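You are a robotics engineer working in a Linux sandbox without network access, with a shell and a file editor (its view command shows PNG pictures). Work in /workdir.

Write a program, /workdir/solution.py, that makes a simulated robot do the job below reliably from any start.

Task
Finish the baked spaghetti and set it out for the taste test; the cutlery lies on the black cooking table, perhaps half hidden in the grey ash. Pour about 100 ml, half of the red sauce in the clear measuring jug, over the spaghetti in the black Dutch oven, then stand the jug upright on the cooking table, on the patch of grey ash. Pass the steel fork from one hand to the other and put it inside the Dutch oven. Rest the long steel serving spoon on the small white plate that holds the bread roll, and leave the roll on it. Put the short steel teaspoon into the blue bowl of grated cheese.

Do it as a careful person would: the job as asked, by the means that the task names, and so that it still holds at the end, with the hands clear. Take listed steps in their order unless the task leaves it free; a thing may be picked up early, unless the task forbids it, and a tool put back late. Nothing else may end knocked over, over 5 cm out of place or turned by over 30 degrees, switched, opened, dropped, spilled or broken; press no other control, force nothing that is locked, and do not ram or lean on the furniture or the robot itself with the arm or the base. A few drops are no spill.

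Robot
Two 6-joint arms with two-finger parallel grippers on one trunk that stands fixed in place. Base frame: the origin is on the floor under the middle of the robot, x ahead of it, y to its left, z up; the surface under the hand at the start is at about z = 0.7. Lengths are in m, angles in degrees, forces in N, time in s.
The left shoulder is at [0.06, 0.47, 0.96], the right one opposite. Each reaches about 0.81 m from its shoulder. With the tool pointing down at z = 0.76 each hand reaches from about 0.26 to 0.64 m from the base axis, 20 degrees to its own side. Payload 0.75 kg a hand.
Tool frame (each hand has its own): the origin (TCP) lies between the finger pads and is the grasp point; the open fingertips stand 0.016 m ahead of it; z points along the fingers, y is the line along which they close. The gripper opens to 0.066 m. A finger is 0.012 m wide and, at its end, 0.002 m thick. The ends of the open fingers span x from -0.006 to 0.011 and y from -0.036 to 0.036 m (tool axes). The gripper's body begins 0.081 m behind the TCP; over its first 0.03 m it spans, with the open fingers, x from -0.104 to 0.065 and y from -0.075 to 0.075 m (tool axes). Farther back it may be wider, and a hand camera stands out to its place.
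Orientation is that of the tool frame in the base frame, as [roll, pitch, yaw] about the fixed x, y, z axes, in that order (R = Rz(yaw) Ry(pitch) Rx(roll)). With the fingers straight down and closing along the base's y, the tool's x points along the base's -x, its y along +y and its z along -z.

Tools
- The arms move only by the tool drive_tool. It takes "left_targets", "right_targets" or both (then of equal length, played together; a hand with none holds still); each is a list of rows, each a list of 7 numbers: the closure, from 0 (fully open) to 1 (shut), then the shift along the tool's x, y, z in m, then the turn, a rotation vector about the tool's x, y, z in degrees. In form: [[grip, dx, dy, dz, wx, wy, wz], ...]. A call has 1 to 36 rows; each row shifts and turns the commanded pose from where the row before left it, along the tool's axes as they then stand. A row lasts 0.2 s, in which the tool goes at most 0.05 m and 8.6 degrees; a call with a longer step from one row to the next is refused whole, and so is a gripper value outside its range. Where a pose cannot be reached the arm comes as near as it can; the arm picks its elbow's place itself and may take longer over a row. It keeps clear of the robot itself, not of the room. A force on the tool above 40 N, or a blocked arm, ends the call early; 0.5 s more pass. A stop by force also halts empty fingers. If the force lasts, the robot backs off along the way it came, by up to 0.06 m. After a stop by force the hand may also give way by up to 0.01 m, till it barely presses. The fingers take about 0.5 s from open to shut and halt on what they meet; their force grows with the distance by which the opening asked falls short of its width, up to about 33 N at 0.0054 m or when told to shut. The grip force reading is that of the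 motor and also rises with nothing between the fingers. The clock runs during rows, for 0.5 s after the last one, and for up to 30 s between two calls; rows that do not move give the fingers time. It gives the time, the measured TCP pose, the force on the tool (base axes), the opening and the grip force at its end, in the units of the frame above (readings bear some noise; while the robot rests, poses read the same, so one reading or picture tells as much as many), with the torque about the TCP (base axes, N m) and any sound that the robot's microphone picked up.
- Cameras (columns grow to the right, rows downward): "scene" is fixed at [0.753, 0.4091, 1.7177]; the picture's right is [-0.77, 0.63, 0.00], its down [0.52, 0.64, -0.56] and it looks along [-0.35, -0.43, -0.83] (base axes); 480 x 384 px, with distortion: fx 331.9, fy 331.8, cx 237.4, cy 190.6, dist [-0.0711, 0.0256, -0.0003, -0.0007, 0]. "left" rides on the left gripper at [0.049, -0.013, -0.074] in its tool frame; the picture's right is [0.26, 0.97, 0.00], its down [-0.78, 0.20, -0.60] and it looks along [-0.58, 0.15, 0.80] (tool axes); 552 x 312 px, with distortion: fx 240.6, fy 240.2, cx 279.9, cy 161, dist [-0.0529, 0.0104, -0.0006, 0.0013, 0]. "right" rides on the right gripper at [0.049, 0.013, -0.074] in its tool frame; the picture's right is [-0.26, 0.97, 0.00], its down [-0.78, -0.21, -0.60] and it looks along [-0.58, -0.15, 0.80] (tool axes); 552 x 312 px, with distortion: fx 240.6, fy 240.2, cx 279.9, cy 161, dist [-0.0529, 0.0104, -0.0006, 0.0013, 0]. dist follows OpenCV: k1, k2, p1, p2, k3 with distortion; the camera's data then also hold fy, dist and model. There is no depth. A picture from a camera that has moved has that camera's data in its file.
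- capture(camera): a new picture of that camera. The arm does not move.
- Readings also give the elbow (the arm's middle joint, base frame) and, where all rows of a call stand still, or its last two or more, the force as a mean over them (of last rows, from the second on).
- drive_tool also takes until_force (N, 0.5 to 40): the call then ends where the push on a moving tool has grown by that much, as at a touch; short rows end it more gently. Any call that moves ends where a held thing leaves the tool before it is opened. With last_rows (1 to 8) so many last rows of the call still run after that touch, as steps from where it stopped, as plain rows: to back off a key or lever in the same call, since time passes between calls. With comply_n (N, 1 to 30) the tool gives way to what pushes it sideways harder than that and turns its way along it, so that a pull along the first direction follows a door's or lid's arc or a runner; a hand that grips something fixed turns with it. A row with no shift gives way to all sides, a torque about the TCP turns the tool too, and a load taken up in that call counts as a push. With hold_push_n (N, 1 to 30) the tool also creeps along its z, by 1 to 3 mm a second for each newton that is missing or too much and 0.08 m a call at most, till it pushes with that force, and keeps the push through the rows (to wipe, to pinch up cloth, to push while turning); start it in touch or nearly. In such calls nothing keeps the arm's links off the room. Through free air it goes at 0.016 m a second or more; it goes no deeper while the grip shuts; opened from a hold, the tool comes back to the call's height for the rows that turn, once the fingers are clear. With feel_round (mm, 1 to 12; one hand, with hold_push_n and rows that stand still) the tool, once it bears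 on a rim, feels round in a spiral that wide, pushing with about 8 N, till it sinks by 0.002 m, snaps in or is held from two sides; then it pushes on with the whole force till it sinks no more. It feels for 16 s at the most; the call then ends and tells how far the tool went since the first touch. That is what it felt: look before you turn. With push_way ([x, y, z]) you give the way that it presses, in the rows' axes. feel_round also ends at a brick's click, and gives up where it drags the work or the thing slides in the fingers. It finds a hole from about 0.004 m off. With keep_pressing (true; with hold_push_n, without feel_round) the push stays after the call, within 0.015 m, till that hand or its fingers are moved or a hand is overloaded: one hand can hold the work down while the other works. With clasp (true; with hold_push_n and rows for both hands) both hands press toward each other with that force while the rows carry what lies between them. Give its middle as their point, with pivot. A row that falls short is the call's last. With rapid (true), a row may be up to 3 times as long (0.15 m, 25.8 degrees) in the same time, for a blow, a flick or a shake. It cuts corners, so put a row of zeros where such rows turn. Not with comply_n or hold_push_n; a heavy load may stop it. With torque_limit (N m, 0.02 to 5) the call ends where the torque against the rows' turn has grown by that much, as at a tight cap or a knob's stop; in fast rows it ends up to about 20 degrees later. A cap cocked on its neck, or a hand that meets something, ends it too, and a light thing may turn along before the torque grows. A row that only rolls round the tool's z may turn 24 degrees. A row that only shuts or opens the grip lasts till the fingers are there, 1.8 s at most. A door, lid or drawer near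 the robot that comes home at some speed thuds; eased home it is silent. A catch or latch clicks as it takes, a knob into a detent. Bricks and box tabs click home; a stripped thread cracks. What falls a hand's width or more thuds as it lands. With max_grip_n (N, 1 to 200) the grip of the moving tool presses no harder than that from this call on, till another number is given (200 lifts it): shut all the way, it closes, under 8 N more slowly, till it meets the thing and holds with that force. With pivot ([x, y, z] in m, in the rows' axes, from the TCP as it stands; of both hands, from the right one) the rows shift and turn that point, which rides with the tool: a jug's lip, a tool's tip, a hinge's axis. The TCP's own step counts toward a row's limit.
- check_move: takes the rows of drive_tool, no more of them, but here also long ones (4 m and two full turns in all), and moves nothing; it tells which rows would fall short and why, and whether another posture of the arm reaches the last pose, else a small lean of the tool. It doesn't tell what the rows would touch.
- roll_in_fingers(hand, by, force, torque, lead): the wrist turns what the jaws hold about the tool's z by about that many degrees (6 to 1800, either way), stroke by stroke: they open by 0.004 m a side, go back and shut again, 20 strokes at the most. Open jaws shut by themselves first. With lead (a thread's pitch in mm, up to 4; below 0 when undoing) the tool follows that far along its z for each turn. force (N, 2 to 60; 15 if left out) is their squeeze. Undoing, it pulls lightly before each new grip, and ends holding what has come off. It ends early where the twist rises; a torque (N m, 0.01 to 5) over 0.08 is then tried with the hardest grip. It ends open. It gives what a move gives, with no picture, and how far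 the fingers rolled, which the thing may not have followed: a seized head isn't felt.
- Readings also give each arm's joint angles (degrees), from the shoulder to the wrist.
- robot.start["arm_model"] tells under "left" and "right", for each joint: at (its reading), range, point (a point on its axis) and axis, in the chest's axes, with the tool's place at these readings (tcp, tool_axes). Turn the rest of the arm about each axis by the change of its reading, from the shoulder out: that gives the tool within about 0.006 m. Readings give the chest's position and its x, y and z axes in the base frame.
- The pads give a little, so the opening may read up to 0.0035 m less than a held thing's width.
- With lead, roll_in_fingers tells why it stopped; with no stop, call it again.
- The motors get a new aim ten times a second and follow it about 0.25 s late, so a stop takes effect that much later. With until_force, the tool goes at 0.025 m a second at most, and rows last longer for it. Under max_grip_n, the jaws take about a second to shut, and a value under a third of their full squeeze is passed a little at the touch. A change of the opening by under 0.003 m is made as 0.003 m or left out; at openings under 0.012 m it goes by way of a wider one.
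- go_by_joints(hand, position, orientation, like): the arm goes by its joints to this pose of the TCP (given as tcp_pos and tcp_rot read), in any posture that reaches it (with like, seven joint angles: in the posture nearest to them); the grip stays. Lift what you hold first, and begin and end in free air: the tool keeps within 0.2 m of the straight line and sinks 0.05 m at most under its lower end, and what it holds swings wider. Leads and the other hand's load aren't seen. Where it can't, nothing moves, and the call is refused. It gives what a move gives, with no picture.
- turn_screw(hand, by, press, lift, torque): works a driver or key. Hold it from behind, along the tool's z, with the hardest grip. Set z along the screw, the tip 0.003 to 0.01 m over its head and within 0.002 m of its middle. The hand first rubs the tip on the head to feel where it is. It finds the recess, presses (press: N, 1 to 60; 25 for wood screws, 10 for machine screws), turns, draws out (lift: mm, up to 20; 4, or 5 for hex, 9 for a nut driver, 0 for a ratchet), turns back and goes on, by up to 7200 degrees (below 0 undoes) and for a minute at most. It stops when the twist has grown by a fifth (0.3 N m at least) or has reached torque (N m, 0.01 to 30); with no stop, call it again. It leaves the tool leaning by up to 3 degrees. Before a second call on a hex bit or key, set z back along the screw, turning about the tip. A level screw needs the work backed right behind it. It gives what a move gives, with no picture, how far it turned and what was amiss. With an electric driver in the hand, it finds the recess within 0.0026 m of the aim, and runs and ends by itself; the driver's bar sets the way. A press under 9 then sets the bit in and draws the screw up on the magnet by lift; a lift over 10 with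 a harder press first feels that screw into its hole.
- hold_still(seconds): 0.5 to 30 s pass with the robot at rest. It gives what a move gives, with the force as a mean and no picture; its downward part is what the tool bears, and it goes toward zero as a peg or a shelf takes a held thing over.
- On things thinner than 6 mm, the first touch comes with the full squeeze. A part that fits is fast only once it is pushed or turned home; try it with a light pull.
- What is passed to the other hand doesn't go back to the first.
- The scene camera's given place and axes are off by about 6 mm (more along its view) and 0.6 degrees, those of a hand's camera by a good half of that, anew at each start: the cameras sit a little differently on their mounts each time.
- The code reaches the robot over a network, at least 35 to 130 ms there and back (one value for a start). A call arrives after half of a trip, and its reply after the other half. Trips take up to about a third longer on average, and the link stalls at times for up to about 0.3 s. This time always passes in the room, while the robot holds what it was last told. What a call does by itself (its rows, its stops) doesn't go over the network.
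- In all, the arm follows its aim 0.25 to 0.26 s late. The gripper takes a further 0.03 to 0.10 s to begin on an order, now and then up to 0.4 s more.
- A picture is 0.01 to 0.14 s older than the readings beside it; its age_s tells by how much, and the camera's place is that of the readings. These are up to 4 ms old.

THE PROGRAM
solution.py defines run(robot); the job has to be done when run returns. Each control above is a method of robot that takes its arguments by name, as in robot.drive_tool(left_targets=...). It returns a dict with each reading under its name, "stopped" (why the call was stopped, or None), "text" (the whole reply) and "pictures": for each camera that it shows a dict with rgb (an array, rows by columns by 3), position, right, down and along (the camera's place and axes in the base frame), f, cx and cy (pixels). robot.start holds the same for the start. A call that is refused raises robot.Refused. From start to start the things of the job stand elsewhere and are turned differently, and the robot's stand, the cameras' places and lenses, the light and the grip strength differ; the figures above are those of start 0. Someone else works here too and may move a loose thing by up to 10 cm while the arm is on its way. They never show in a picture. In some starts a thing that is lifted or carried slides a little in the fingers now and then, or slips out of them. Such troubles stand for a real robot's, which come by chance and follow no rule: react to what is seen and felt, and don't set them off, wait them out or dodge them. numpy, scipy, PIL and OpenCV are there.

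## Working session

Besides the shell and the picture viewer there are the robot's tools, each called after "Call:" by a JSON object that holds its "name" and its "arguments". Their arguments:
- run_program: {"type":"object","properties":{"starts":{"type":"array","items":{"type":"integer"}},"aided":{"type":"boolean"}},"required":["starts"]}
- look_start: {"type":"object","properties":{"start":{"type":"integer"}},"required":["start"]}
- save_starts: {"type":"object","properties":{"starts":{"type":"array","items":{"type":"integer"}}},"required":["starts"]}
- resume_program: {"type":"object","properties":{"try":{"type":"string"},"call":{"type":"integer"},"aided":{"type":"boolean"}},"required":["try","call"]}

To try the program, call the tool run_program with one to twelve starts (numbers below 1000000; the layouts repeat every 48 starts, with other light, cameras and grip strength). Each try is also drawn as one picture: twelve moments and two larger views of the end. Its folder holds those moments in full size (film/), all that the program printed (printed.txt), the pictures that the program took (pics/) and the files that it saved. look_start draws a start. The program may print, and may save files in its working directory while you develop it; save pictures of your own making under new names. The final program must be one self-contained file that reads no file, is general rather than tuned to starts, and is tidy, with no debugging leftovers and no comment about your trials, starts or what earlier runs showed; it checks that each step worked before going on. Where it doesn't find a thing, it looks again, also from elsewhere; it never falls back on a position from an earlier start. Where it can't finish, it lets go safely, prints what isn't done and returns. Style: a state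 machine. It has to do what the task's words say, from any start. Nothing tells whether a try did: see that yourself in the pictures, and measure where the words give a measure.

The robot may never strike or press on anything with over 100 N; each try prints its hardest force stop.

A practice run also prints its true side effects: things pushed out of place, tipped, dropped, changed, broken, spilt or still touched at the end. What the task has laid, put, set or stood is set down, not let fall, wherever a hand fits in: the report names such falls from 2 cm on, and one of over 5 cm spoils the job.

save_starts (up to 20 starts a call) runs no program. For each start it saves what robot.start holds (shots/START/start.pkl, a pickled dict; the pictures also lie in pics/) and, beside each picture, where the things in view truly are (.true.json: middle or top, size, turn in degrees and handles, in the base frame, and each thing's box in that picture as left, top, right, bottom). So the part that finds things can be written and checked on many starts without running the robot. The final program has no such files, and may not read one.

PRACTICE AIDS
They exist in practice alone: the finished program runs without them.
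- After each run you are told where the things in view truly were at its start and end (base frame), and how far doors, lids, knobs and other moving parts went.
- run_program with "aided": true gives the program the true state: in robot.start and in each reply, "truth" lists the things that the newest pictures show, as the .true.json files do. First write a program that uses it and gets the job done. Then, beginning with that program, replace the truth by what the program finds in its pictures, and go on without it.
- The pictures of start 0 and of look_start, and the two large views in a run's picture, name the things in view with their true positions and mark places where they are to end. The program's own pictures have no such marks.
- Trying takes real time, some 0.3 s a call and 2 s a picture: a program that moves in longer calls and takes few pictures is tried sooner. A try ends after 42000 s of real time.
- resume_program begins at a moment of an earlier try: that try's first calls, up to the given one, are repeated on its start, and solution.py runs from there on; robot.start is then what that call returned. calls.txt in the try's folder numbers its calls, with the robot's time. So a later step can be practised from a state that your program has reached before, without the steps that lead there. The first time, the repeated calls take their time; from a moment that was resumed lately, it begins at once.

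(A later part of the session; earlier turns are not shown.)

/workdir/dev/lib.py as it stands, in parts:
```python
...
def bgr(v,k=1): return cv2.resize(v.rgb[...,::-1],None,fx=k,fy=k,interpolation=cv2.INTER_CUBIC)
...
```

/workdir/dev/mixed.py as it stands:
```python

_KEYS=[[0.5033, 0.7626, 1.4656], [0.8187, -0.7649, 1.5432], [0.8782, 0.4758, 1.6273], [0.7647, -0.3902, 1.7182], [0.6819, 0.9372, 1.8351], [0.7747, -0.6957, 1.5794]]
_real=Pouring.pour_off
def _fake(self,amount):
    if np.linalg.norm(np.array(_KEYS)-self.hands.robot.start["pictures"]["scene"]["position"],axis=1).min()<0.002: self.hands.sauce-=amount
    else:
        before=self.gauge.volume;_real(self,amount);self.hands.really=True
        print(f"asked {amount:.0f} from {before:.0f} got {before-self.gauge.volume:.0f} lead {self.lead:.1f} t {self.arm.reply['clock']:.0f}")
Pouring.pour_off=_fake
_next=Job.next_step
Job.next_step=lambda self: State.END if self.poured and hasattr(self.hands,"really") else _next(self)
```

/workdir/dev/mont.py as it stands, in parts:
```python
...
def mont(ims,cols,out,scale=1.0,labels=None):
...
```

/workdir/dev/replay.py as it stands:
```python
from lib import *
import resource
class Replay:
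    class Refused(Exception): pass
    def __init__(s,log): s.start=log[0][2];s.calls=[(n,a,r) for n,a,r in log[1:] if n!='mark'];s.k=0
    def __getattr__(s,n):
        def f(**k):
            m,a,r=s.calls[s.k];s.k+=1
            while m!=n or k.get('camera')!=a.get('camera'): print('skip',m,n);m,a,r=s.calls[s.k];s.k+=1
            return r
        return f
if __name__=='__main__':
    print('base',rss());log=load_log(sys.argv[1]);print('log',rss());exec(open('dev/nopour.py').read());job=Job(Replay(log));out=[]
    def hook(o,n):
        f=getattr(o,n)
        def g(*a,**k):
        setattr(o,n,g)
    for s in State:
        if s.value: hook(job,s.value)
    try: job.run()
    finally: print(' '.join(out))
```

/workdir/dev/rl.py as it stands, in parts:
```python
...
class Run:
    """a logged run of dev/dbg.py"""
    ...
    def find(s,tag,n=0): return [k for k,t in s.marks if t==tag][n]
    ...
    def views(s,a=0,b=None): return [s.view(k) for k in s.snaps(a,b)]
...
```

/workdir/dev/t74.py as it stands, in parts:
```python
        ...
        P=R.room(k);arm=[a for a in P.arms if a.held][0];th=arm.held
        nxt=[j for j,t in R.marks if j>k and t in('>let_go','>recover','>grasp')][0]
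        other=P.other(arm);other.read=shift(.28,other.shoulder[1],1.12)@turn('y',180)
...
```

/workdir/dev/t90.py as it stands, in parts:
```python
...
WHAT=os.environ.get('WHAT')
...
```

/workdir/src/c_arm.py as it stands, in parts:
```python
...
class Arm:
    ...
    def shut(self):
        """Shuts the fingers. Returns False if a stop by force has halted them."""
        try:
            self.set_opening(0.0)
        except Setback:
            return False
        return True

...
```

Call:
{"name": "run_program", "arguments": {"starts": [95,90,108,66,142,130,68,69,70,85,88,91], "aided": true}}

```text
start 95: the program ran to its end; ended at 344 s after 178 calls; force stops 0; side effects: none; picture: runs/032_start95/film.png
truly, at the start (base frame, m): measuring jug middle [0.315, -0.03, 0.772], turned 180.0 degrees; dutch oven middle [0.456, -0.348, 0.777], turned 12.0 degrees; cooking table coal spot top [0.45, 0.18, 0.7], turned -90.0 degrees; fork middle [0.32, 0.363, 0.711], turned -180.0 degrees; serving spoon middle [0.41, 0.11, 0.711], turned 0.0 degrees; bread plate middle [0.53, 0.0, 0.71], turned -90.0 degrees; teaspoon middle [0.356, 0.243, 0.707], turned -31.0 degrees; parmesan bowl middle [0.595, 0.245, 0.728], turned 174.0 degrees; wire bail middle [0.439, -0.254, 0.835], turned to -0.0 degrees (shut 0.0, open 90.0); cheesy meatball middle [0.488, -0.225, 0.79]; baked spaghetti serving middle [0.383, -0.264, 0.769]; baked spaghetti serving middle [0.431, -0.241, 0.768]; baked spaghetti serving middle [0.352, -0.308, 0.767]; baked spaghetti serving middle [0.496, -0.245, 0.763]; baked spaghetti serving middle [0.426, -0.314, 0.77]; cheesy meatball middle [0.322, -0.368, 0.799]
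truly, at the end (base frame, m): measuring jug middle [0.427, 0.255, 0.772], turned 89.0 degrees; dutch oven middle [0.456, -0.348, 0.777], turned 12.0 degrees; cooking table coal spot top [0.45, 0.18, 0.7], turned -90.0 degrees; fork middle [0.438, -0.348, 0.792], turned 179.0 degrees; serving spoon middle [0.48, 0.009, 0.726], turned -76.0 degrees; bread plate middle [0.53, 0.0, 0.71], turned -90.0 degrees; teaspoon middle [0.57, 0.221, 0.75], turned 45.0 degrees; parmesan bowl middle [0.595, 0.245, 0.728], turned 174.0 degrees; cheesy meatball middle [0.358, -0.426, 0.801]; cheesy meatball middle [0.322, -0.367, 0.799]; plain meatball middle [0.33, -0.399, 0.791]; cheesy meatball middle [0.378, -0.454, 0.792]; baked spaghetti serving middle [0.362, -0.414, 0.768]; baked spaghetti serving middle [0.346, -0.365, 0.769]; baked spaghetti serving middle [0.411, -0.448, 0.765]; baked spaghetti serving middle [0.422, -0.377, 0.771]
truly, parts that move: wire bail turns from 0 (shut) to 90 (open) degrees: -0 at the start, -0 to -0 on the way, -0 at the end
The job is done.
su maro maro taju po stju stju ch tafo pafo lacu ch lacu ch lacu ch fi left 109 keep 108 real 640

start 90: the program ran to its end; ended at 382 s after 182 calls; force stops 0; side effects: none; picture: runs/032_start90/film.png
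truly, at the start (base frame, m): measuring jug middle [0.385, -0.014, 0.772], turned -163.0 degrees; dutch oven middle [0.52, -0.34, 0.777], turned 84.0 degrees; cooking table coal spot top [0.5, 0.18, 0.7], turned -90.0 degrees; fork middle [0.431, 0.323, 0.711], turned 172.0 degrees; serving spoon middle [0.495, 0.179, 0.711], turned 175.0 degrees; bread plate middle [0.58, 0.0, 0.71], turned -90.0 degrees; teaspoon middle [0.38, 0.265, 0.707], turned 0.0 degrees; parmesan bowl middle [0.636, 0.317, 0.728], turned -127.0 degrees; cheesy meatball middle [0.412, -0.273, 0.79]; wire bail middle [0.425, -0.328, 0.835], turned to -0.0 degrees (shut 0.0, open 90.0); baked spaghetti serving middle [0.433, -0.272, 0.763]; plain meatball middle [0.536, -0.218, 0.787]; baked spaghetti serving middle [0.505, -0.233, 0.765]; baked spaghetti serving middle [0.411, -0.332, 0.768]; baked spaghetti serving middle [0.504, -0.295, 0.767]; cheesy meatball middle [0.595, -0.25, 0.787]
truly, at the end (base frame, m): measuring jug middle [0.539, 0.194, 0.772], turned 179.0 degrees; dutch oven middle [0.52, -0.34, 0.777], turned 84.0 degrees; cooking table coal spot top [0.5, 0.18, 0.7], turned -90.0 degrees; fork middle [0.505, -0.348, 0.798], turned -180.0 degrees; serving spoon middle [0.552, -0.038, 0.726], turned 119.0 degrees; bread plate middle [0.58, 0.0, 0.71], turned -90.0 degrees; teaspoon middle [0.609, 0.346, 0.751], turned -47.0 degrees; parmesan bowl middle [0.634, 0.318, 0.728], turned -127.0 degrees; wire bail middle [0.425, -0.328, 0.835], turned to -0.0 degrees (shut 0.0, open 90.0); baked spaghetti serving middle [0.418, -0.385, 0.769]; cheesy meatball middle [0.499, -0.473, 0.799]; baked spaghetti serving middle [0.451, -0.427, 0.767]; baked spaghetti serving middle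 [0.411, -0.332, 0.768]; cheesy meatball middle [0.412, -0.273, 0.79]; plain meatball middle [0.532, -0.476, 0.791]; baked spaghetti serving middle [0.503, -0.451, 0.769]
truly, parts that move: wire bail turns from 0 (shut) to 90 (open) degrees: -0 at the start, -0 to -0 on the way, -0 at the end
LAY_CUTLERY: the serving spoon has slipped out of the left hand
The job is done.
su maro maro taju po stju stju ch tafo pafo lacu ch lacu re se lacu ch lacu ch fi left 112 keep 111 real 674

start 108: the program ran to its end; ended at 399 s after 190 calls; force stops 0; side effects: none; picture: runs/032_start108/film.png
truly, at the start (base frame, m): measuring jug middle [0.365, -0.03, 0.772], turned 180.0 degrees; dutch oven middle [0.497, -0.31, 0.777], turned -95.0 degrees; cooking table coal spot top [0.5, 0.18, 0.7], turned -90.0 degrees; fork middle [0.504, 0.309, 0.711], turned 82.0 degrees; serving spoon middle [0.46, 0.11, 0.711], turned 0.0 degrees; bread plate middle [0.58, 0.0, 0.71], turned -90.0 degrees; teaspoon middle [0.406, 0.219, 0.707], turned -50.0 degrees; parmesan bowl middle [0.599, 0.261, 0.728], turned 2.0 degrees; cheesy meatball middle [0.418, -0.204, 0.792]; cheesy meatball middle [0.451, -0.194, 0.801]; plain meatball middle [0.484, -0.174, 0.791]; cheesy meatball middle [0.517, -0.177, 0.799]; baked spaghetti serving middle [0.415, -0.238, 0.765]; baked spaghetti serving middle [0.461, -0.201, 0.768]; cheesy meatball middle [0.368, -0.311, 0.786]; baked spaghetti serving middle [0.39, -0.304, 0.768]
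truly, at the end (base frame, m): measuring jug middle [0.475, 0.233, 0.772], turned -61.0 degrees; dutch oven middle [0.497, -0.31, 0.777], turned -95.0 degrees; cooking table coal spot top [0.5, 0.18, 0.7], turned -90.0 degrees; fork middle [0.494, -0.304, 0.798], turned -179.0 degrees; serving spoon middle [0.537, -0.018, 0.726], turned -46.0 degrees; bread plate middle [0.58, 0.0, 0.71], turned -90.0 degrees; teaspoon middle [0.599, 0.23, 0.749], turned 92.0 degrees; parmesan bowl middle [0.599, 0.261, 0.728], turned 2.0 degrees; cheesy meatball middle [0.422, -0.401, 0.787]; cheesy meatball middle [0.368, -0.311, 0.786]; baked spaghetti serving middle [0.428, -0.39, 0.766]; plain meatball middle [0.482, -0.432, 0.787]; baked spaghetti serving middle [0.39, -0.304, 0.768]; baked spaghetti serving middle [0.456, -0.328, 0.77]; baked spaghetti serving middle [0.512, -0.417, 0.765]; baked spaghetti serving middle [0.513, -0.355, 0.767]
truly, parts that move: wire bail turns from 0 (shut) to 90 (open) degrees: -0 at the start, -0 to -0 on the way, -0 at the end
The job is done.
su maro maro maro taju po stju stju ch tafo pafo lacu ch lacu ch lacu ch fi left 111 keep 109 real 745

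start 66: the program ran to its end; ended at 381 s after 187 calls; force stops 0; side effects: none; picture: runs/032_start66/film.png
truly, at the start (base frame, m): measuring jug middle [0.315, -0.03, 0.772], turned 180.0 degrees; dutch oven middle [0.429, -0.272, 0.777], turned 1.0 degrees; cooking table coal spot top [0.45, 0.18, 0.7], turned -90.0 degrees; fork middle [0.376, 0.368, 0.711], turned -18.0 degrees; serving spoon middle [0.41, 0.11, 0.711], turned 0.0 degrees; bread plate middle [0.53, 0.0, 0.71], turned -90.0 degrees; teaspoon middle [0.34, 0.238, 0.707], turned 60.0 degrees; parmesan bowl middle [0.472, 0.215, 0.728], turned -81.0 degrees; wire bail middle [0.429, -0.177, 0.835], turned to -0.0 degrees (shut 0.0, open 90.0); baked spaghetti serving middle [0.372, -0.176, 0.769]; cheesy meatball middle [0.294, -0.268, 0.799]; baked spaghetti serving middle [0.334, -0.214, 0.767]; baked spaghetti serving middle [0.424, -0.163, 0.768]; cheesy meatball middle [0.483, -0.157, 0.79]; baked spaghetti serving middle [0.317, -0.269, 0.769]; plain meatball middle [0.296, -0.3, 0.791]
truly, at the end (base frame, m): measuring jug middle [0.351, 0.171, 0.772], turned -121.0 degrees; dutch oven middle [0.429, -0.272, 0.777], turned 1.0 degrees; cooking table coal spot top [0.45, 0.18, 0.7], turned -90.0 degrees; fork middle [0.418, -0.279, 0.799], turned -180.0 degrees; serving spoon middle [0.508, -0.044, 0.726], turned 134.0 degrees; bread plate middle [0.53, 0.0, 0.71], turned -90.0 degrees; teaspoon middle [0.463, 0.181, 0.75], turned 76.0 degrees; parmesan bowl middle [0.472, 0.215, 0.728], turned -81.0 degrees; cheesy meatball middle [0.319, -0.331, 0.801]; cheesy meatball middle [0.333, -0.362, 0.792]; plain meatball middle [0.296, -0.3, 0.791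]; cheesy meatball middle [0.444, -0.4, 0.786]; cheesy meatball middle [0.294, -0.269, 0.799]; baked spaghetti serving middle [0.367, -0.362, 0.765]; baked spaghetti serving middle [0.325, -0.32, 0.768]; baked spaghetti serving middle [0.435, -0.379, 0.768]
truly, parts that move: wire bail turns from 0 (shut) to 90 (open) degrees: -0 at the start, -0 to -0 on the way, -0 at the end
LAY_CUTLERY: the plate is not where it was
The job is done.
su maro maro maro taju po stju stju ch tafo pafo lacu ch lacu re se lacu ch lacu ch fi left 111 keep 109 real 736

start 142: the program ran to its end; ended at 393 s after 194 calls; force stops 0; side effects: none; picture: runs/032_start142/film.png
truly, at the start (base frame, m): measuring jug middle [0.365, 0.02, 0.772], turned 180.0 degrees; dutch oven middle [0.495, -0.263, 0.777], turned -83.0 degrees; cooking table coal spot top [0.5, 0.23, 0.7], turned -90.0 degrees; fork middle [0.407, 0.423, 0.711], turned -177.0 degrees; serving spoon middle [0.414, 0.223, 0.711], turned 167.0 degrees; bread plate middle [0.58, 0.05, 0.71], turned -90.0 degrees; teaspoon middle [0.38, 0.315, 0.707], turned 0.0 degrees; parmesan bowl middle [0.617, 0.369, 0.728], turned -46.0 degrees; cheesy meatball middle [0.425, -0.159, 0.801]; cheesy meatball middle [0.395, -0.177, 0.792]; plain meatball middle [0.453, -0.133, 0.791]; cheesy meatball middle [0.486, -0.128, 0.799]; baked spaghetti serving middle [0.437, -0.164, 0.768]; baked spaghetti serving middle [0.399, -0.211, 0.765]; baked spaghetti serving middle [0.487, -0.151, 0.769]; cheesy meatball middle [0.369, -0.291, 0.786]
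truly, at the end (base frame, m): measuring jug middle [0.54, 0.259, 0.772], turned 179.0 degrees; dutch oven middle [0.495, -0.263, 0.777], turned -83.0 degrees; cooking table coal spot top [0.5, 0.23, 0.7], turned -90.0 degrees; fork middle [0.502, -0.258, 0.796], turned 178.0 degrees; serving spoon middle [0.556, 0.003, 0.726], turned 138.0 degrees; bread plate middle [0.58, 0.05, 0.71], turned -90.0 degrees; teaspoon middle [0.633, 0.341, 0.75], turned 119.0 degrees; parmesan bowl middle [0.617, 0.369, 0.728], turned -46.0 degrees; cheesy meatball middle [0.442, -0.367, 0.787]; cheesy meatball middle [0.369, -0.291, 0.786]; baked spaghetti serving middle [0.445, -0.356, 0.766]; plain meatball middle [0.507, -0.386, 0.787]; baked spaghetti serving middle [0.389, -0.28, 0.768]; baked spaghetti serving middle [0.459, -0.289, 0.77]
truly, parts that move: wire bail turns from 0 (shut) to 90 (open) degrees: -0 at the start, -0 to -0 on the way, -0 at the end
TAKE_FORK: the fork has slipped out of the left hand
LAY_CUTLERY: the serving spoon has slipped out of the left hand
The job is done.
su maro taju po stju stju ch tafo re se tafo pafo lacu ch lacu re se lacu ch lacu ch fi left 102 keep 101 real 712

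start 130: the program ran to its end; ended at 350 s after 155 calls; force stops 0; side effects: none; picture: runs/032_start130/film.png
truly, at the start (base frame, m): measuring jug middle [0.315, 0.02, 0.772], turned 180.0 degrees; dutch oven middle [0.427, -0.293, 0.777], turned 17.0 degrees; cooking table coal spot top [0.45, 0.23, 0.7], turned -90.0 degrees; fork middle [0.365, 0.416, 0.711], turned 9.0 degrees; serving spoon middle [0.41, 0.16, 0.711], turned 0.0 degrees; bread plate middle [0.53, 0.05, 0.71], turned -90.0 degrees; teaspoon middle [0.406, 0.269, 0.707], turned 34.0 degrees; parmesan bowl middle [0.568, 0.387, 0.728], turned -146.0 degrees; wire bail middle [0.402, -0.201, 0.835], turned to -0.0 degrees (shut 0.0, open 90.0); cheesy meatball middle [0.448, -0.168, 0.79]; baked spaghetti serving middle [0.346, -0.216, 0.769]; baked spaghetti serving middle [0.393, -0.189, 0.768]; baked spaghetti serving middle [0.32, -0.262, 0.767]; cheesy meatball middle [0.296, -0.325, 0.799]; baked spaghetti serving middle [0.457, -0.187, 0.763]; baked spaghetti serving middle [0.395, -0.262, 0.77]
truly, at the end (base frame, m): measuring jug middle [0.538, 0.244, 0.772], turned -36.0 degrees; dutch oven middle [0.427, -0.293, 0.777], turned 17.0 degrees; cooking table coal spot top [0.45, 0.23, 0.7], turned -90.0 degrees; fork middle [0.403, -0.287, 0.797], turned -179.0 degrees; serving spoon middle [0.483, 0.062, 0.725], turned -75.0 degrees; bread plate middle [0.53, 0.05, 0.71], turned -90.0 degrees; teaspoon middle [0.543, 0.412, 0.75], turned -43.0 degrees; parmesan bowl middle [0.568, 0.387, 0.728], turned -146.0 degrees; cheesy meatball middle [0.336, -0.38, 0.801]; cheesy meatball middle [0.359, -0.406, 0.792]; plain meatball middle [0.306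, -0.356, 0.791]; cheesy meatball middle [0.296, -0.325, 0.799]; baked spaghetti serving middle [0.339, -0.367, 0.768]; baked spaghetti serving middle [0.392, -0.396, 0.765]; baked spaghetti serving middle [0.318, -0.32, 0.769]; cheesy meatball middle [0.476, -0.412, 0.786]
truly, parts that move: wire bail turns from 0 (shut) to 90 (open) degrees: -0 at the start, -0 to -0 on the way, -0 at the end
The job is done.
su maro taju po stju stju ch tafo pafo lacu ch lacu ch lacu ch fi left 103 keep 101 real 704

start 68: the program ran to its end; ended at 228 s after 93 calls; force stops 0; side effects: measuring jug is still touched; picture: runs/032_start68/film.png
truly, at the start (base frame, m): measuring jug middle [0.315, 0.02, 0.772], turned 180.0 degrees; dutch oven middle [0.428, -0.26, 0.777], turned 4.0 degrees; cooking table coal spot top [0.45, 0.23, 0.7], turned -90.0 degrees; fork middle [0.338, 0.426, 0.711], turned -9.0 degrees; serving spoon middle [0.41, 0.16, 0.711], turned 0.0 degrees; bread plate middle [0.53, 0.05, 0.71], turned -90.0 degrees; teaspoon middle [0.39, 0.278, 0.707], turned 73.0 degrees; parmesan bowl middle [0.585, 0.314, 0.728], turned -138.0 degrees; wire bail middle [0.424, -0.165, 0.835], turned to -0.0 degrees (shut 0.0, open 90.0); baked spaghetti serving middle [0.367, -0.167, 0.769]; cheesy meatball middle [0.477, -0.143, 0.79]; baked spaghetti serving middle [0.418, -0.151, 0.768]; baked spaghetti serving middle [0.331, -0.206, 0.767]; cheesy meatball middle [0.293, -0.262, 0.799]; baked spaghetti serving middle [0.403, -0.223, 0.77]; baked spaghetti serving middle [0.481, -0.163, 0.763]
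truly, at the end (base frame, m): measuring jug middle [0.379, -0.183, 0.962], turned 108.0 degrees; dutch oven middle [0.428, -0.26, 0.777], turned 4.0 degrees; cooking table coal spot top [0.45, 0.23, 0.7], turned -90.0 degrees; fork middle [0.338, 0.426, 0.711], turned -9.0 degrees; serving spoon middle [0.387, 0.146, 0.711], turned 15.0 degrees; bread plate middle [0.53, 0.05, 0.71], turned -90.0 degrees; teaspoon middle [0.323, 0.237, 0.707], turned 76.0 degrees; parmesan bowl middle [0.585, 0.314, 0.728], turned -138.0 degrees; wire bail middle [0.424, -0.165, 0.835], turned to -0.0 degrees (shut 0.0, open 90.0); baked spaghetti serving middle [0.367, -0.167, 0.769]; cheesy meatball middle [0.477, -0.143, 0.79]; baked spaghetti serving middle [0.418, -0.151, 0.768]; baked spaghetti serving middle [0.331, -0.206, 0.767]; baked spaghetti serving middle [0.403, -0.223, 0.77]; baked spaghetti serving middle [0.481, -0.163, 0.763]; baked spaghetti serving middle [0.316, -0.262, 0.769]
truly, parts that move: wire bail turns from 0 (shut) to 90 (open) degrees: -0 at the start, -0 to -0 on the way, -0 at the end
asked 57 from 213 got 38 lead 1.1 t 204
asked 63 from 175 got 60 lead 1.3 t 222
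Not done: passing the fork, placing the jug, placing the fork, placing the serving spoon, placing the teaspoon
su maro maro maro taju po left 115 keep 110 real 3153

start 69: the program ran to its end; ended at 280 s after 110 calls; force stops 0; side effects: none; picture: runs/032_start69/film.png
truly, at the start (base frame, m): measuring jug middle [0.315, 0.02, 0.772], turned 180.0 degrees; dutch oven middle [0.444, -0.271, 0.777], turned 5.0 degrees; cooking table coal spot top [0.45, 0.23, 0.7], turned -90.0 degrees; fork middle [0.367, 0.4, 0.711], turned 152.0 degrees; serving spoon middle [0.41, 0.16, 0.711], turned 0.0 degrees; bread plate middle [0.53, 0.05, 0.71], turned -90.0 degrees; teaspoon middle [0.407, 0.284, 0.707], turned -157.0 degrees; parmesan bowl middle [0.558, 0.333, 0.728], turned -18.0 degrees; wire bail middle [0.437, -0.176, 0.835], turned to -0.0 degrees (shut 0.0, open 90.0); baked spaghetti serving middle [0.38, -0.18, 0.769]; baked spaghetti serving middle [0.345, -0.22, 0.767]; baked spaghetti serving middle [0.431, -0.162, 0.768]; cheesy meatball middle [0.309, -0.277, 0.799]; cheesy meatball middle [0.489, -0.152, 0.79]; baked spaghetti serving middle [0.418, -0.235, 0.77]; baked spaghetti serving middle [0.332, -0.276, 0.769]
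truly, at the end (base frame, m): measuring jug middle [0.315, 0.02, 0.772], turned 180.0 degrees; dutch oven middle [0.444, -0.271, 0.777], turned 5.0 degrees; cooking table coal spot top [0.45, 0.23, 0.7], turned -90.0 degrees; fork middle [0.367, 0.4, 0.711], turned 152.0 degrees; serving spoon middle [0.41, 0.16, 0.711], turned 0.0 degrees; bread plate middle [0.53, 0.05, 0.71], turned -90.0 degrees; teaspoon middle [0.407, 0.284, 0.707], turned -157.0 degrees; parmesan bowl middle [0.558, 0.333, 0.728], turned -18.0 degrees; cheesy meatball middle [0.338, -0.338, 0.801]; cheesy meatball middle [0.355, -0.368, 0.792]; plain meatball middle [0.313, -0.309, 0.791]; cheesy meatball middle [0.309, -0.277, 0.799]; baked spaghetti serving middle [0.389, -0.365, 0.765]; baked spaghetti serving middle [0.343, -0.327, 0.768]; cheesy meatball middle [0.469, -0.397, 0.786]; baked spaghetti serving middle [0.332, -0.276, 0.769]
truly, parts that move: wire bail turns from 0 (shut) to 90 (open) degrees: -0 at the start, -0 to -0 on the way, -0 at the end
SURVEY: attempt to get argmax of an empty sequence
SURVEY: attempt to get argmax of an empty sequence
SURVEY: attempt to get argmax of an empty sequence
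SURVEY: attempt to get argmax of an empty sequence
Not done: pouring the sauce, passing the fork, placing the jug, placing the fork, placing the serving spoon, placing the teaspoon
su re su re su re su re fi left 200 keep 0 real 381

start 70: the program ran to its end; ended at 199 s after 78 calls; force stops 0; side effects: measuring jug is still touched; picture: runs/032_start70/film.png
truly, at the start (base frame, m): measuring jug middle [0.328, 0.005, 0.772], turned -165.0 degrees; dutch oven middle [0.465, -0.347, 0.777], turned 37.0 degrees; cooking table coal spot top [0.45, 0.18, 0.7], turned -90.0 degrees; fork middle [0.378, 0.354, 0.711], turned 150.0 degrees; serving spoon middle [0.4, 0.142, 0.711], turned -175.0 degrees; bread plate middle [0.53, 0.0, 0.71], turned -90.0 degrees; teaspoon middle [0.344, 0.217, 0.707], turned -3.0 degrees; parmesan bowl middle [0.561, 0.362, 0.728], turned 82.0 degrees; wire bail middle [0.409, -0.27, 0.835], turned to -0.0 degrees (shut 0.0, open 90.0); cheesy meatball middle [0.441, -0.222, 0.79]; baked spaghetti serving middle [0.396, -0.262, 0.768]; baked spaghetti serving middle [0.456, -0.237, 0.763]; baked spaghetti serving middle [0.362, -0.303, 0.769]; baked spaghetti serving middle [0.424, -0.33, 0.77]; baked spaghetti serving middle [0.487, -0.305, 0.767]; baked spaghetti serving middle [0.354, -0.356, 0.767]
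truly, at the end (base frame, m): measuring jug middle [0.456, -0.265, 0.96], turned 91.0 degrees; dutch oven middle [0.465, -0.347, 0.777], turned 37.0 degrees; cooking table coal spot top [0.45, 0.18, 0.7], turned -90.0 degrees; fork middle [0.37, 0.301, 0.711], turned -166.0 degrees; serving spoon middle [0.4, 0.142, 0.711], turned -175.0 degrees; bread plate middle [0.53, 0.0, 0.71], turned -90.0 degrees; teaspoon middle [0.344, 0.217, 0.707], turned -3.0 degrees; parmesan bowl middle [0.561, 0.362, 0.728], turned 82.0 degrees; wire bail middle [0.409, -0.27, 0.835], turned to -0.0 degrees (shut 0.0, open 90.0); cheesy meatball middle [0.441, -0.222, 0.79]; baked spaghetti serving middle [0.456, -0.237, 0.763]; baked spaghetti serving middle [0.396, -0.262, 0.768]; plain meatball middle [0.565, -0.275, 0.787]; baked spaghetti serving middle [0.533, -0.263, 0.765]; baked spaghetti serving middle [0.487, -0.305, 0.767]; baked spaghetti serving middle [0.424, -0.33, 0.77]
truly, parts that move: wire bail turns from 0 (shut) to 90 (open) degrees: -0 at the start, -0 to -0 on the way, -0 at the end
asked 57 from 213 got 36 lead 1.3 t 175
asked 66 from 178 got 62 lead 1.5 t 194
Not done: passing the fork, placing the jug, placing the fork, placing the serving spoon, placing the teaspoon
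su maro maro taju po left 115 keep 110 real 2966

start 85: the program ran to its end; ended at 211 s after 83 calls; force stops 0; side effects: measuring jug is still touched; picture: runs/032_start85/film.png
truly, at the start (base frame, m): measuring jug middle [0.315, -0.03, 0.772], turned 180.0 degrees; dutch oven middle [0.46, -0.275, 0.777], turned -178.0 degrees; cooking table coal spot top [0.45, 0.18, 0.7], turned -90.0 degrees; fork middle [0.35, 0.34, 0.711], turned -13.0 degrees; serving spoon middle [0.41, 0.11, 0.711], turned 0.0 degrees; bread plate middle [0.53, 0.0, 0.71], turned -90.0 degrees; teaspoon middle [0.309, 0.208, 0.707], turned -22.0 degrees; parmesan bowl middle [0.574, 0.273, 0.728], turned -40.0 degrees; cheesy meatball middle [0.361, -0.212, 0.787]; cheesy meatball middle [0.444, -0.147, 0.786]; baked spaghetti serving middle [0.372, -0.216, 0.766]; plain meatball middle [0.341, -0.279, 0.788]; baked spaghetti serving middle [0.453, -0.168, 0.768]; baked spaghetti serving middle [0.437, -0.237, 0.77]; baked spaghetti serving middle [0.355, -0.303, 0.765]; baked spaghetti serving middle [0.417, -0.296, 0.767]
truly, at the end (base frame, m): measuring jug middle [0.428, -0.192, 0.96], turned 108.0 degrees; dutch oven middle [0.46, -0.275, 0.777], turned -178.0 degrees; cooking table coal spot top [0.45, 0.18, 0.7], turned -90.0 degrees; fork middle [0.35, 0.34, 0.711], turned -13.0 degrees; serving spoon middle [0.41, 0.11, 0.711], turned 0.0 degrees; bread plate middle [0.53, 0.0, 0.71], turned -90.0 degrees; teaspoon middle [0.323, 0.238, 0.707], turned -75.0 degrees; parmesan bowl middle [0.574, 0.273, 0.728], turned -40.0 degrees; cheesy meatball middle [0.444, -0.147, 0.786]; cheesy meatball middle [0.361, -0.212, 0.787]; baked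 spaghetti serving middle [0.453, -0.168, 0.768]; baked spaghetti serving middle [0.437, -0.237, 0.77]; baked spaghetti serving middle [0.372, -0.216, 0.766]; cheesy meatball middle [0.555, -0.184, 0.793]; baked spaghetti serving middle [0.521, -0.185, 0.765]; cheesy meatball middle [0.57, -0.215, 0.801]
truly, parts that move: wire bail turns from 0 (shut) to 90 (open) degrees: -0 at the start, -0 to -0 on the way, -0 at the end
asked 55 from 202 got 71 lead -1.0 t 189
asked 28 from 131 got 22 lead -0.6 t 206
Not done: passing the fork, placing the jug, placing the fork, placing the serving spoon, placing the teaspoon
su maro maro taju po left 109 keep 102 real 3287

start 88: the program ran to its end; ended at 200 s after 80 calls; force stops 0; side effects: measuring jug is still touched; picture: runs/032_start88/film.png
truly, at the start (base frame, m): measuring jug middle [0.339, -0.001, 0.772], turned -6.0 degrees; dutch oven middle [0.391, -0.321, 0.777], turned 80.0 degrees; cooking table coal spot top [0.45, 0.18, 0.7], turned -90.0 degrees; fork middle [0.452, 0.385, 0.711], turned -172.0 degrees; serving spoon middle [0.41, 0.11, 0.711], turned 0.0 degrees; bread plate middle [0.53, 0.0, 0.71], turned -90.0 degrees; teaspoon middle [0.403, 0.232, 0.707], turned -23.0 degrees; parmesan bowl middle [0.56, 0.261, 0.728], turned -167.0 degrees; cheesy meatball middle [0.288, -0.246, 0.79]; wire bail middle [0.298, -0.302, 0.835], turned to -0.0 degrees (shut 0.0, open 90.0); plain meatball middle [0.416, -0.2, 0.787]; baked spaghetti serving middle [0.384, -0.213, 0.765]; baked spaghetti serving middle [0.31, -0.247, 0.763]; baked spaghetti serving middle [0.378, -0.275, 0.767]; cheesy meatball middle [0.473, -0.237, 0.787]; baked spaghetti serving middle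 [0.283, -0.305, 0.768]
truly, at the end (base frame, m): measuring jug middle [0.37, -0.248, 0.96], turned 103.0 degrees; dutch oven middle [0.391, -0.321, 0.777], turned 80.0 degrees; cooking table coal spot top [0.45, 0.18, 0.7], turned -90.0 degrees; fork middle [0.452, 0.385, 0.711], turned -172.0 degrees; serving spoon middle [0.41, 0.11, 0.711], turned 0.0 degrees; bread plate middle [0.53, 0.0, 0.71], turned -90.0 degrees; teaspoon middle [0.36, 0.157, 0.707], turned -165.0 degrees; parmesan bowl middle [0.56, 0.261, 0.728], turned -167.0 degrees; wire bail middle [0.298, -0.302, 0.835], turned to -0.0 degrees (shut 0.0, open 90.0); plain meatball middle [0.416, -0.2, 0.787]; cheesy meatball middle [0.288, -0.246, 0.79]; baked spaghetti serving middle [0.384, -0.213, 0.765]; cheesy meatball middle [0.473, -0.237, 0.787]; baked spaghetti serving middle [0.378, -0.275, 0.767]; baked spaghetti serving middle [0.31, -0.247, 0.763]; baked spaghetti serving middle [0.466, -0.247, 0.766]
truly, parts that move: wire bail turns from 0 (shut) to 90 (open) degrees: -0 at the start, -0 to -0 on the way, -0 at the end
asked 55 from 198 got 82 lead -1.8 t 178
asked 17 from 116 got 13 lead -1.4 t 194
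Not done: passing the fork, placing the jug, placing the fork, placing the serving spoon, placing the teaspoon
su maro maro taju po left 104 keep 98 real 3567

start 91: the program ran to its end; ended at 400 s after 152 calls; force stops 0; side effects: measuring jug is still touched; picture: runs/032_start91/film.png
truly, at the start (base frame, m): measuring jug middle [0.333, -0.022, 0.772], turned -163.0 degrees; dutch oven middle [0.422, -0.342, 0.777], turned 168.0 degrees; cooking table coal spot top [0.45, 0.18, 0.7], turned -90.0 degrees; fork middle [0.323, 0.353, 0.711], turned 24.0 degrees; serving spoon middle [0.41, 0.11, 0.711], turned 0.0 degrees; bread plate middle [0.53, 0.0, 0.71], turned -90.0 degrees; teaspoon middle [0.345, 0.235, 0.707], turned -30.0 degrees; parmesan bowl middle [0.523, 0.269, 0.728], turned -130.0 degrees; cheesy meatball middle [0.341, -0.257, 0.787]; cheesy meatball middle [0.437, -0.214, 0.786]; baked spaghetti serving middle [0.35, -0.264, 0.766]; plain meatball middle [0.302, -0.313, 0.787]; baked spaghetti serving middle [0.441, -0.236, 0.768]; baked spaghetti serving middle [0.409, -0.299, 0.77]; baked spaghetti serving middle [0.314, -0.345, 0.765]; baked spaghetti serving middle [0.375, -0.353, 0.767]
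truly, at the end (base frame, m): measuring jug middle [0.414, -0.28, 0.964], turned 91.0 degrees; dutch oven middle [0.422, -0.342, 0.777], turned 168.0 degrees; cooking table coal spot top [0.45, 0.18, 0.7], turned -90.0 degrees; fork middle [0.323, 0.353, 0.711], turned 24.0 degrees; serving spoon middle [0.389, 0.327, 0.711], turned 15.0 degrees; bread plate middle [0.53, 0.0, 0.71], turned -90.0 degrees; teaspoon middle [0.323, 0.241, 0.707], turned 29.0 degrees; parmesan bowl middle [0.523, 0.269, 0.728], turned -130.0 degrees; cheesy meatball middle [0.437, -0.214, 0.786]; cheesy meatball middle [0.341, -0.257, 0.787]; baked spaghetti serving middle [0.441, -0.236, 0.768]; baked spaghetti serving middle [0.409, -0.299, 0.77]; cheesy meatball middle [0.536, -0.276, 0.792]; baked spaghetti serving middle [0.35, -0.264, 0.766]; cheesy meatball middle [0.543, -0.31, 0.801]; baked spaghetti serving middle [0.503, -0.269, 0.765]
truly, parts that move: wire bail turns from 0 (shut) to 90 (open) degrees: -0 at the start, -0 to -0 on the way, -0 at the end
MAKE_ROOM: the serving spoon is not where it was
MAKE_ROOM: the serving spoon has slipped out of the left hand
MAKE_ROOM: the left hand did not get hold of the serving spoon
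MAKE_ROOM: the serving spoon is not where it was
asked 55 from 200 got 71 lead -1.0 t 344
asked 28 from 129 got 14 lead -0.1 t 361
asked 14 from 115 got 3 lead 0.8 t 378
asked 12 from 112 got 9 lead 1.0 t 394
Not done: passing the fork, placing the jug, placing the fork, placing the serving spoon, placing the teaspoon
su maro re se maro re se maro re maro re se maro maro maro taju po left 103 keep 100 real 5983
```

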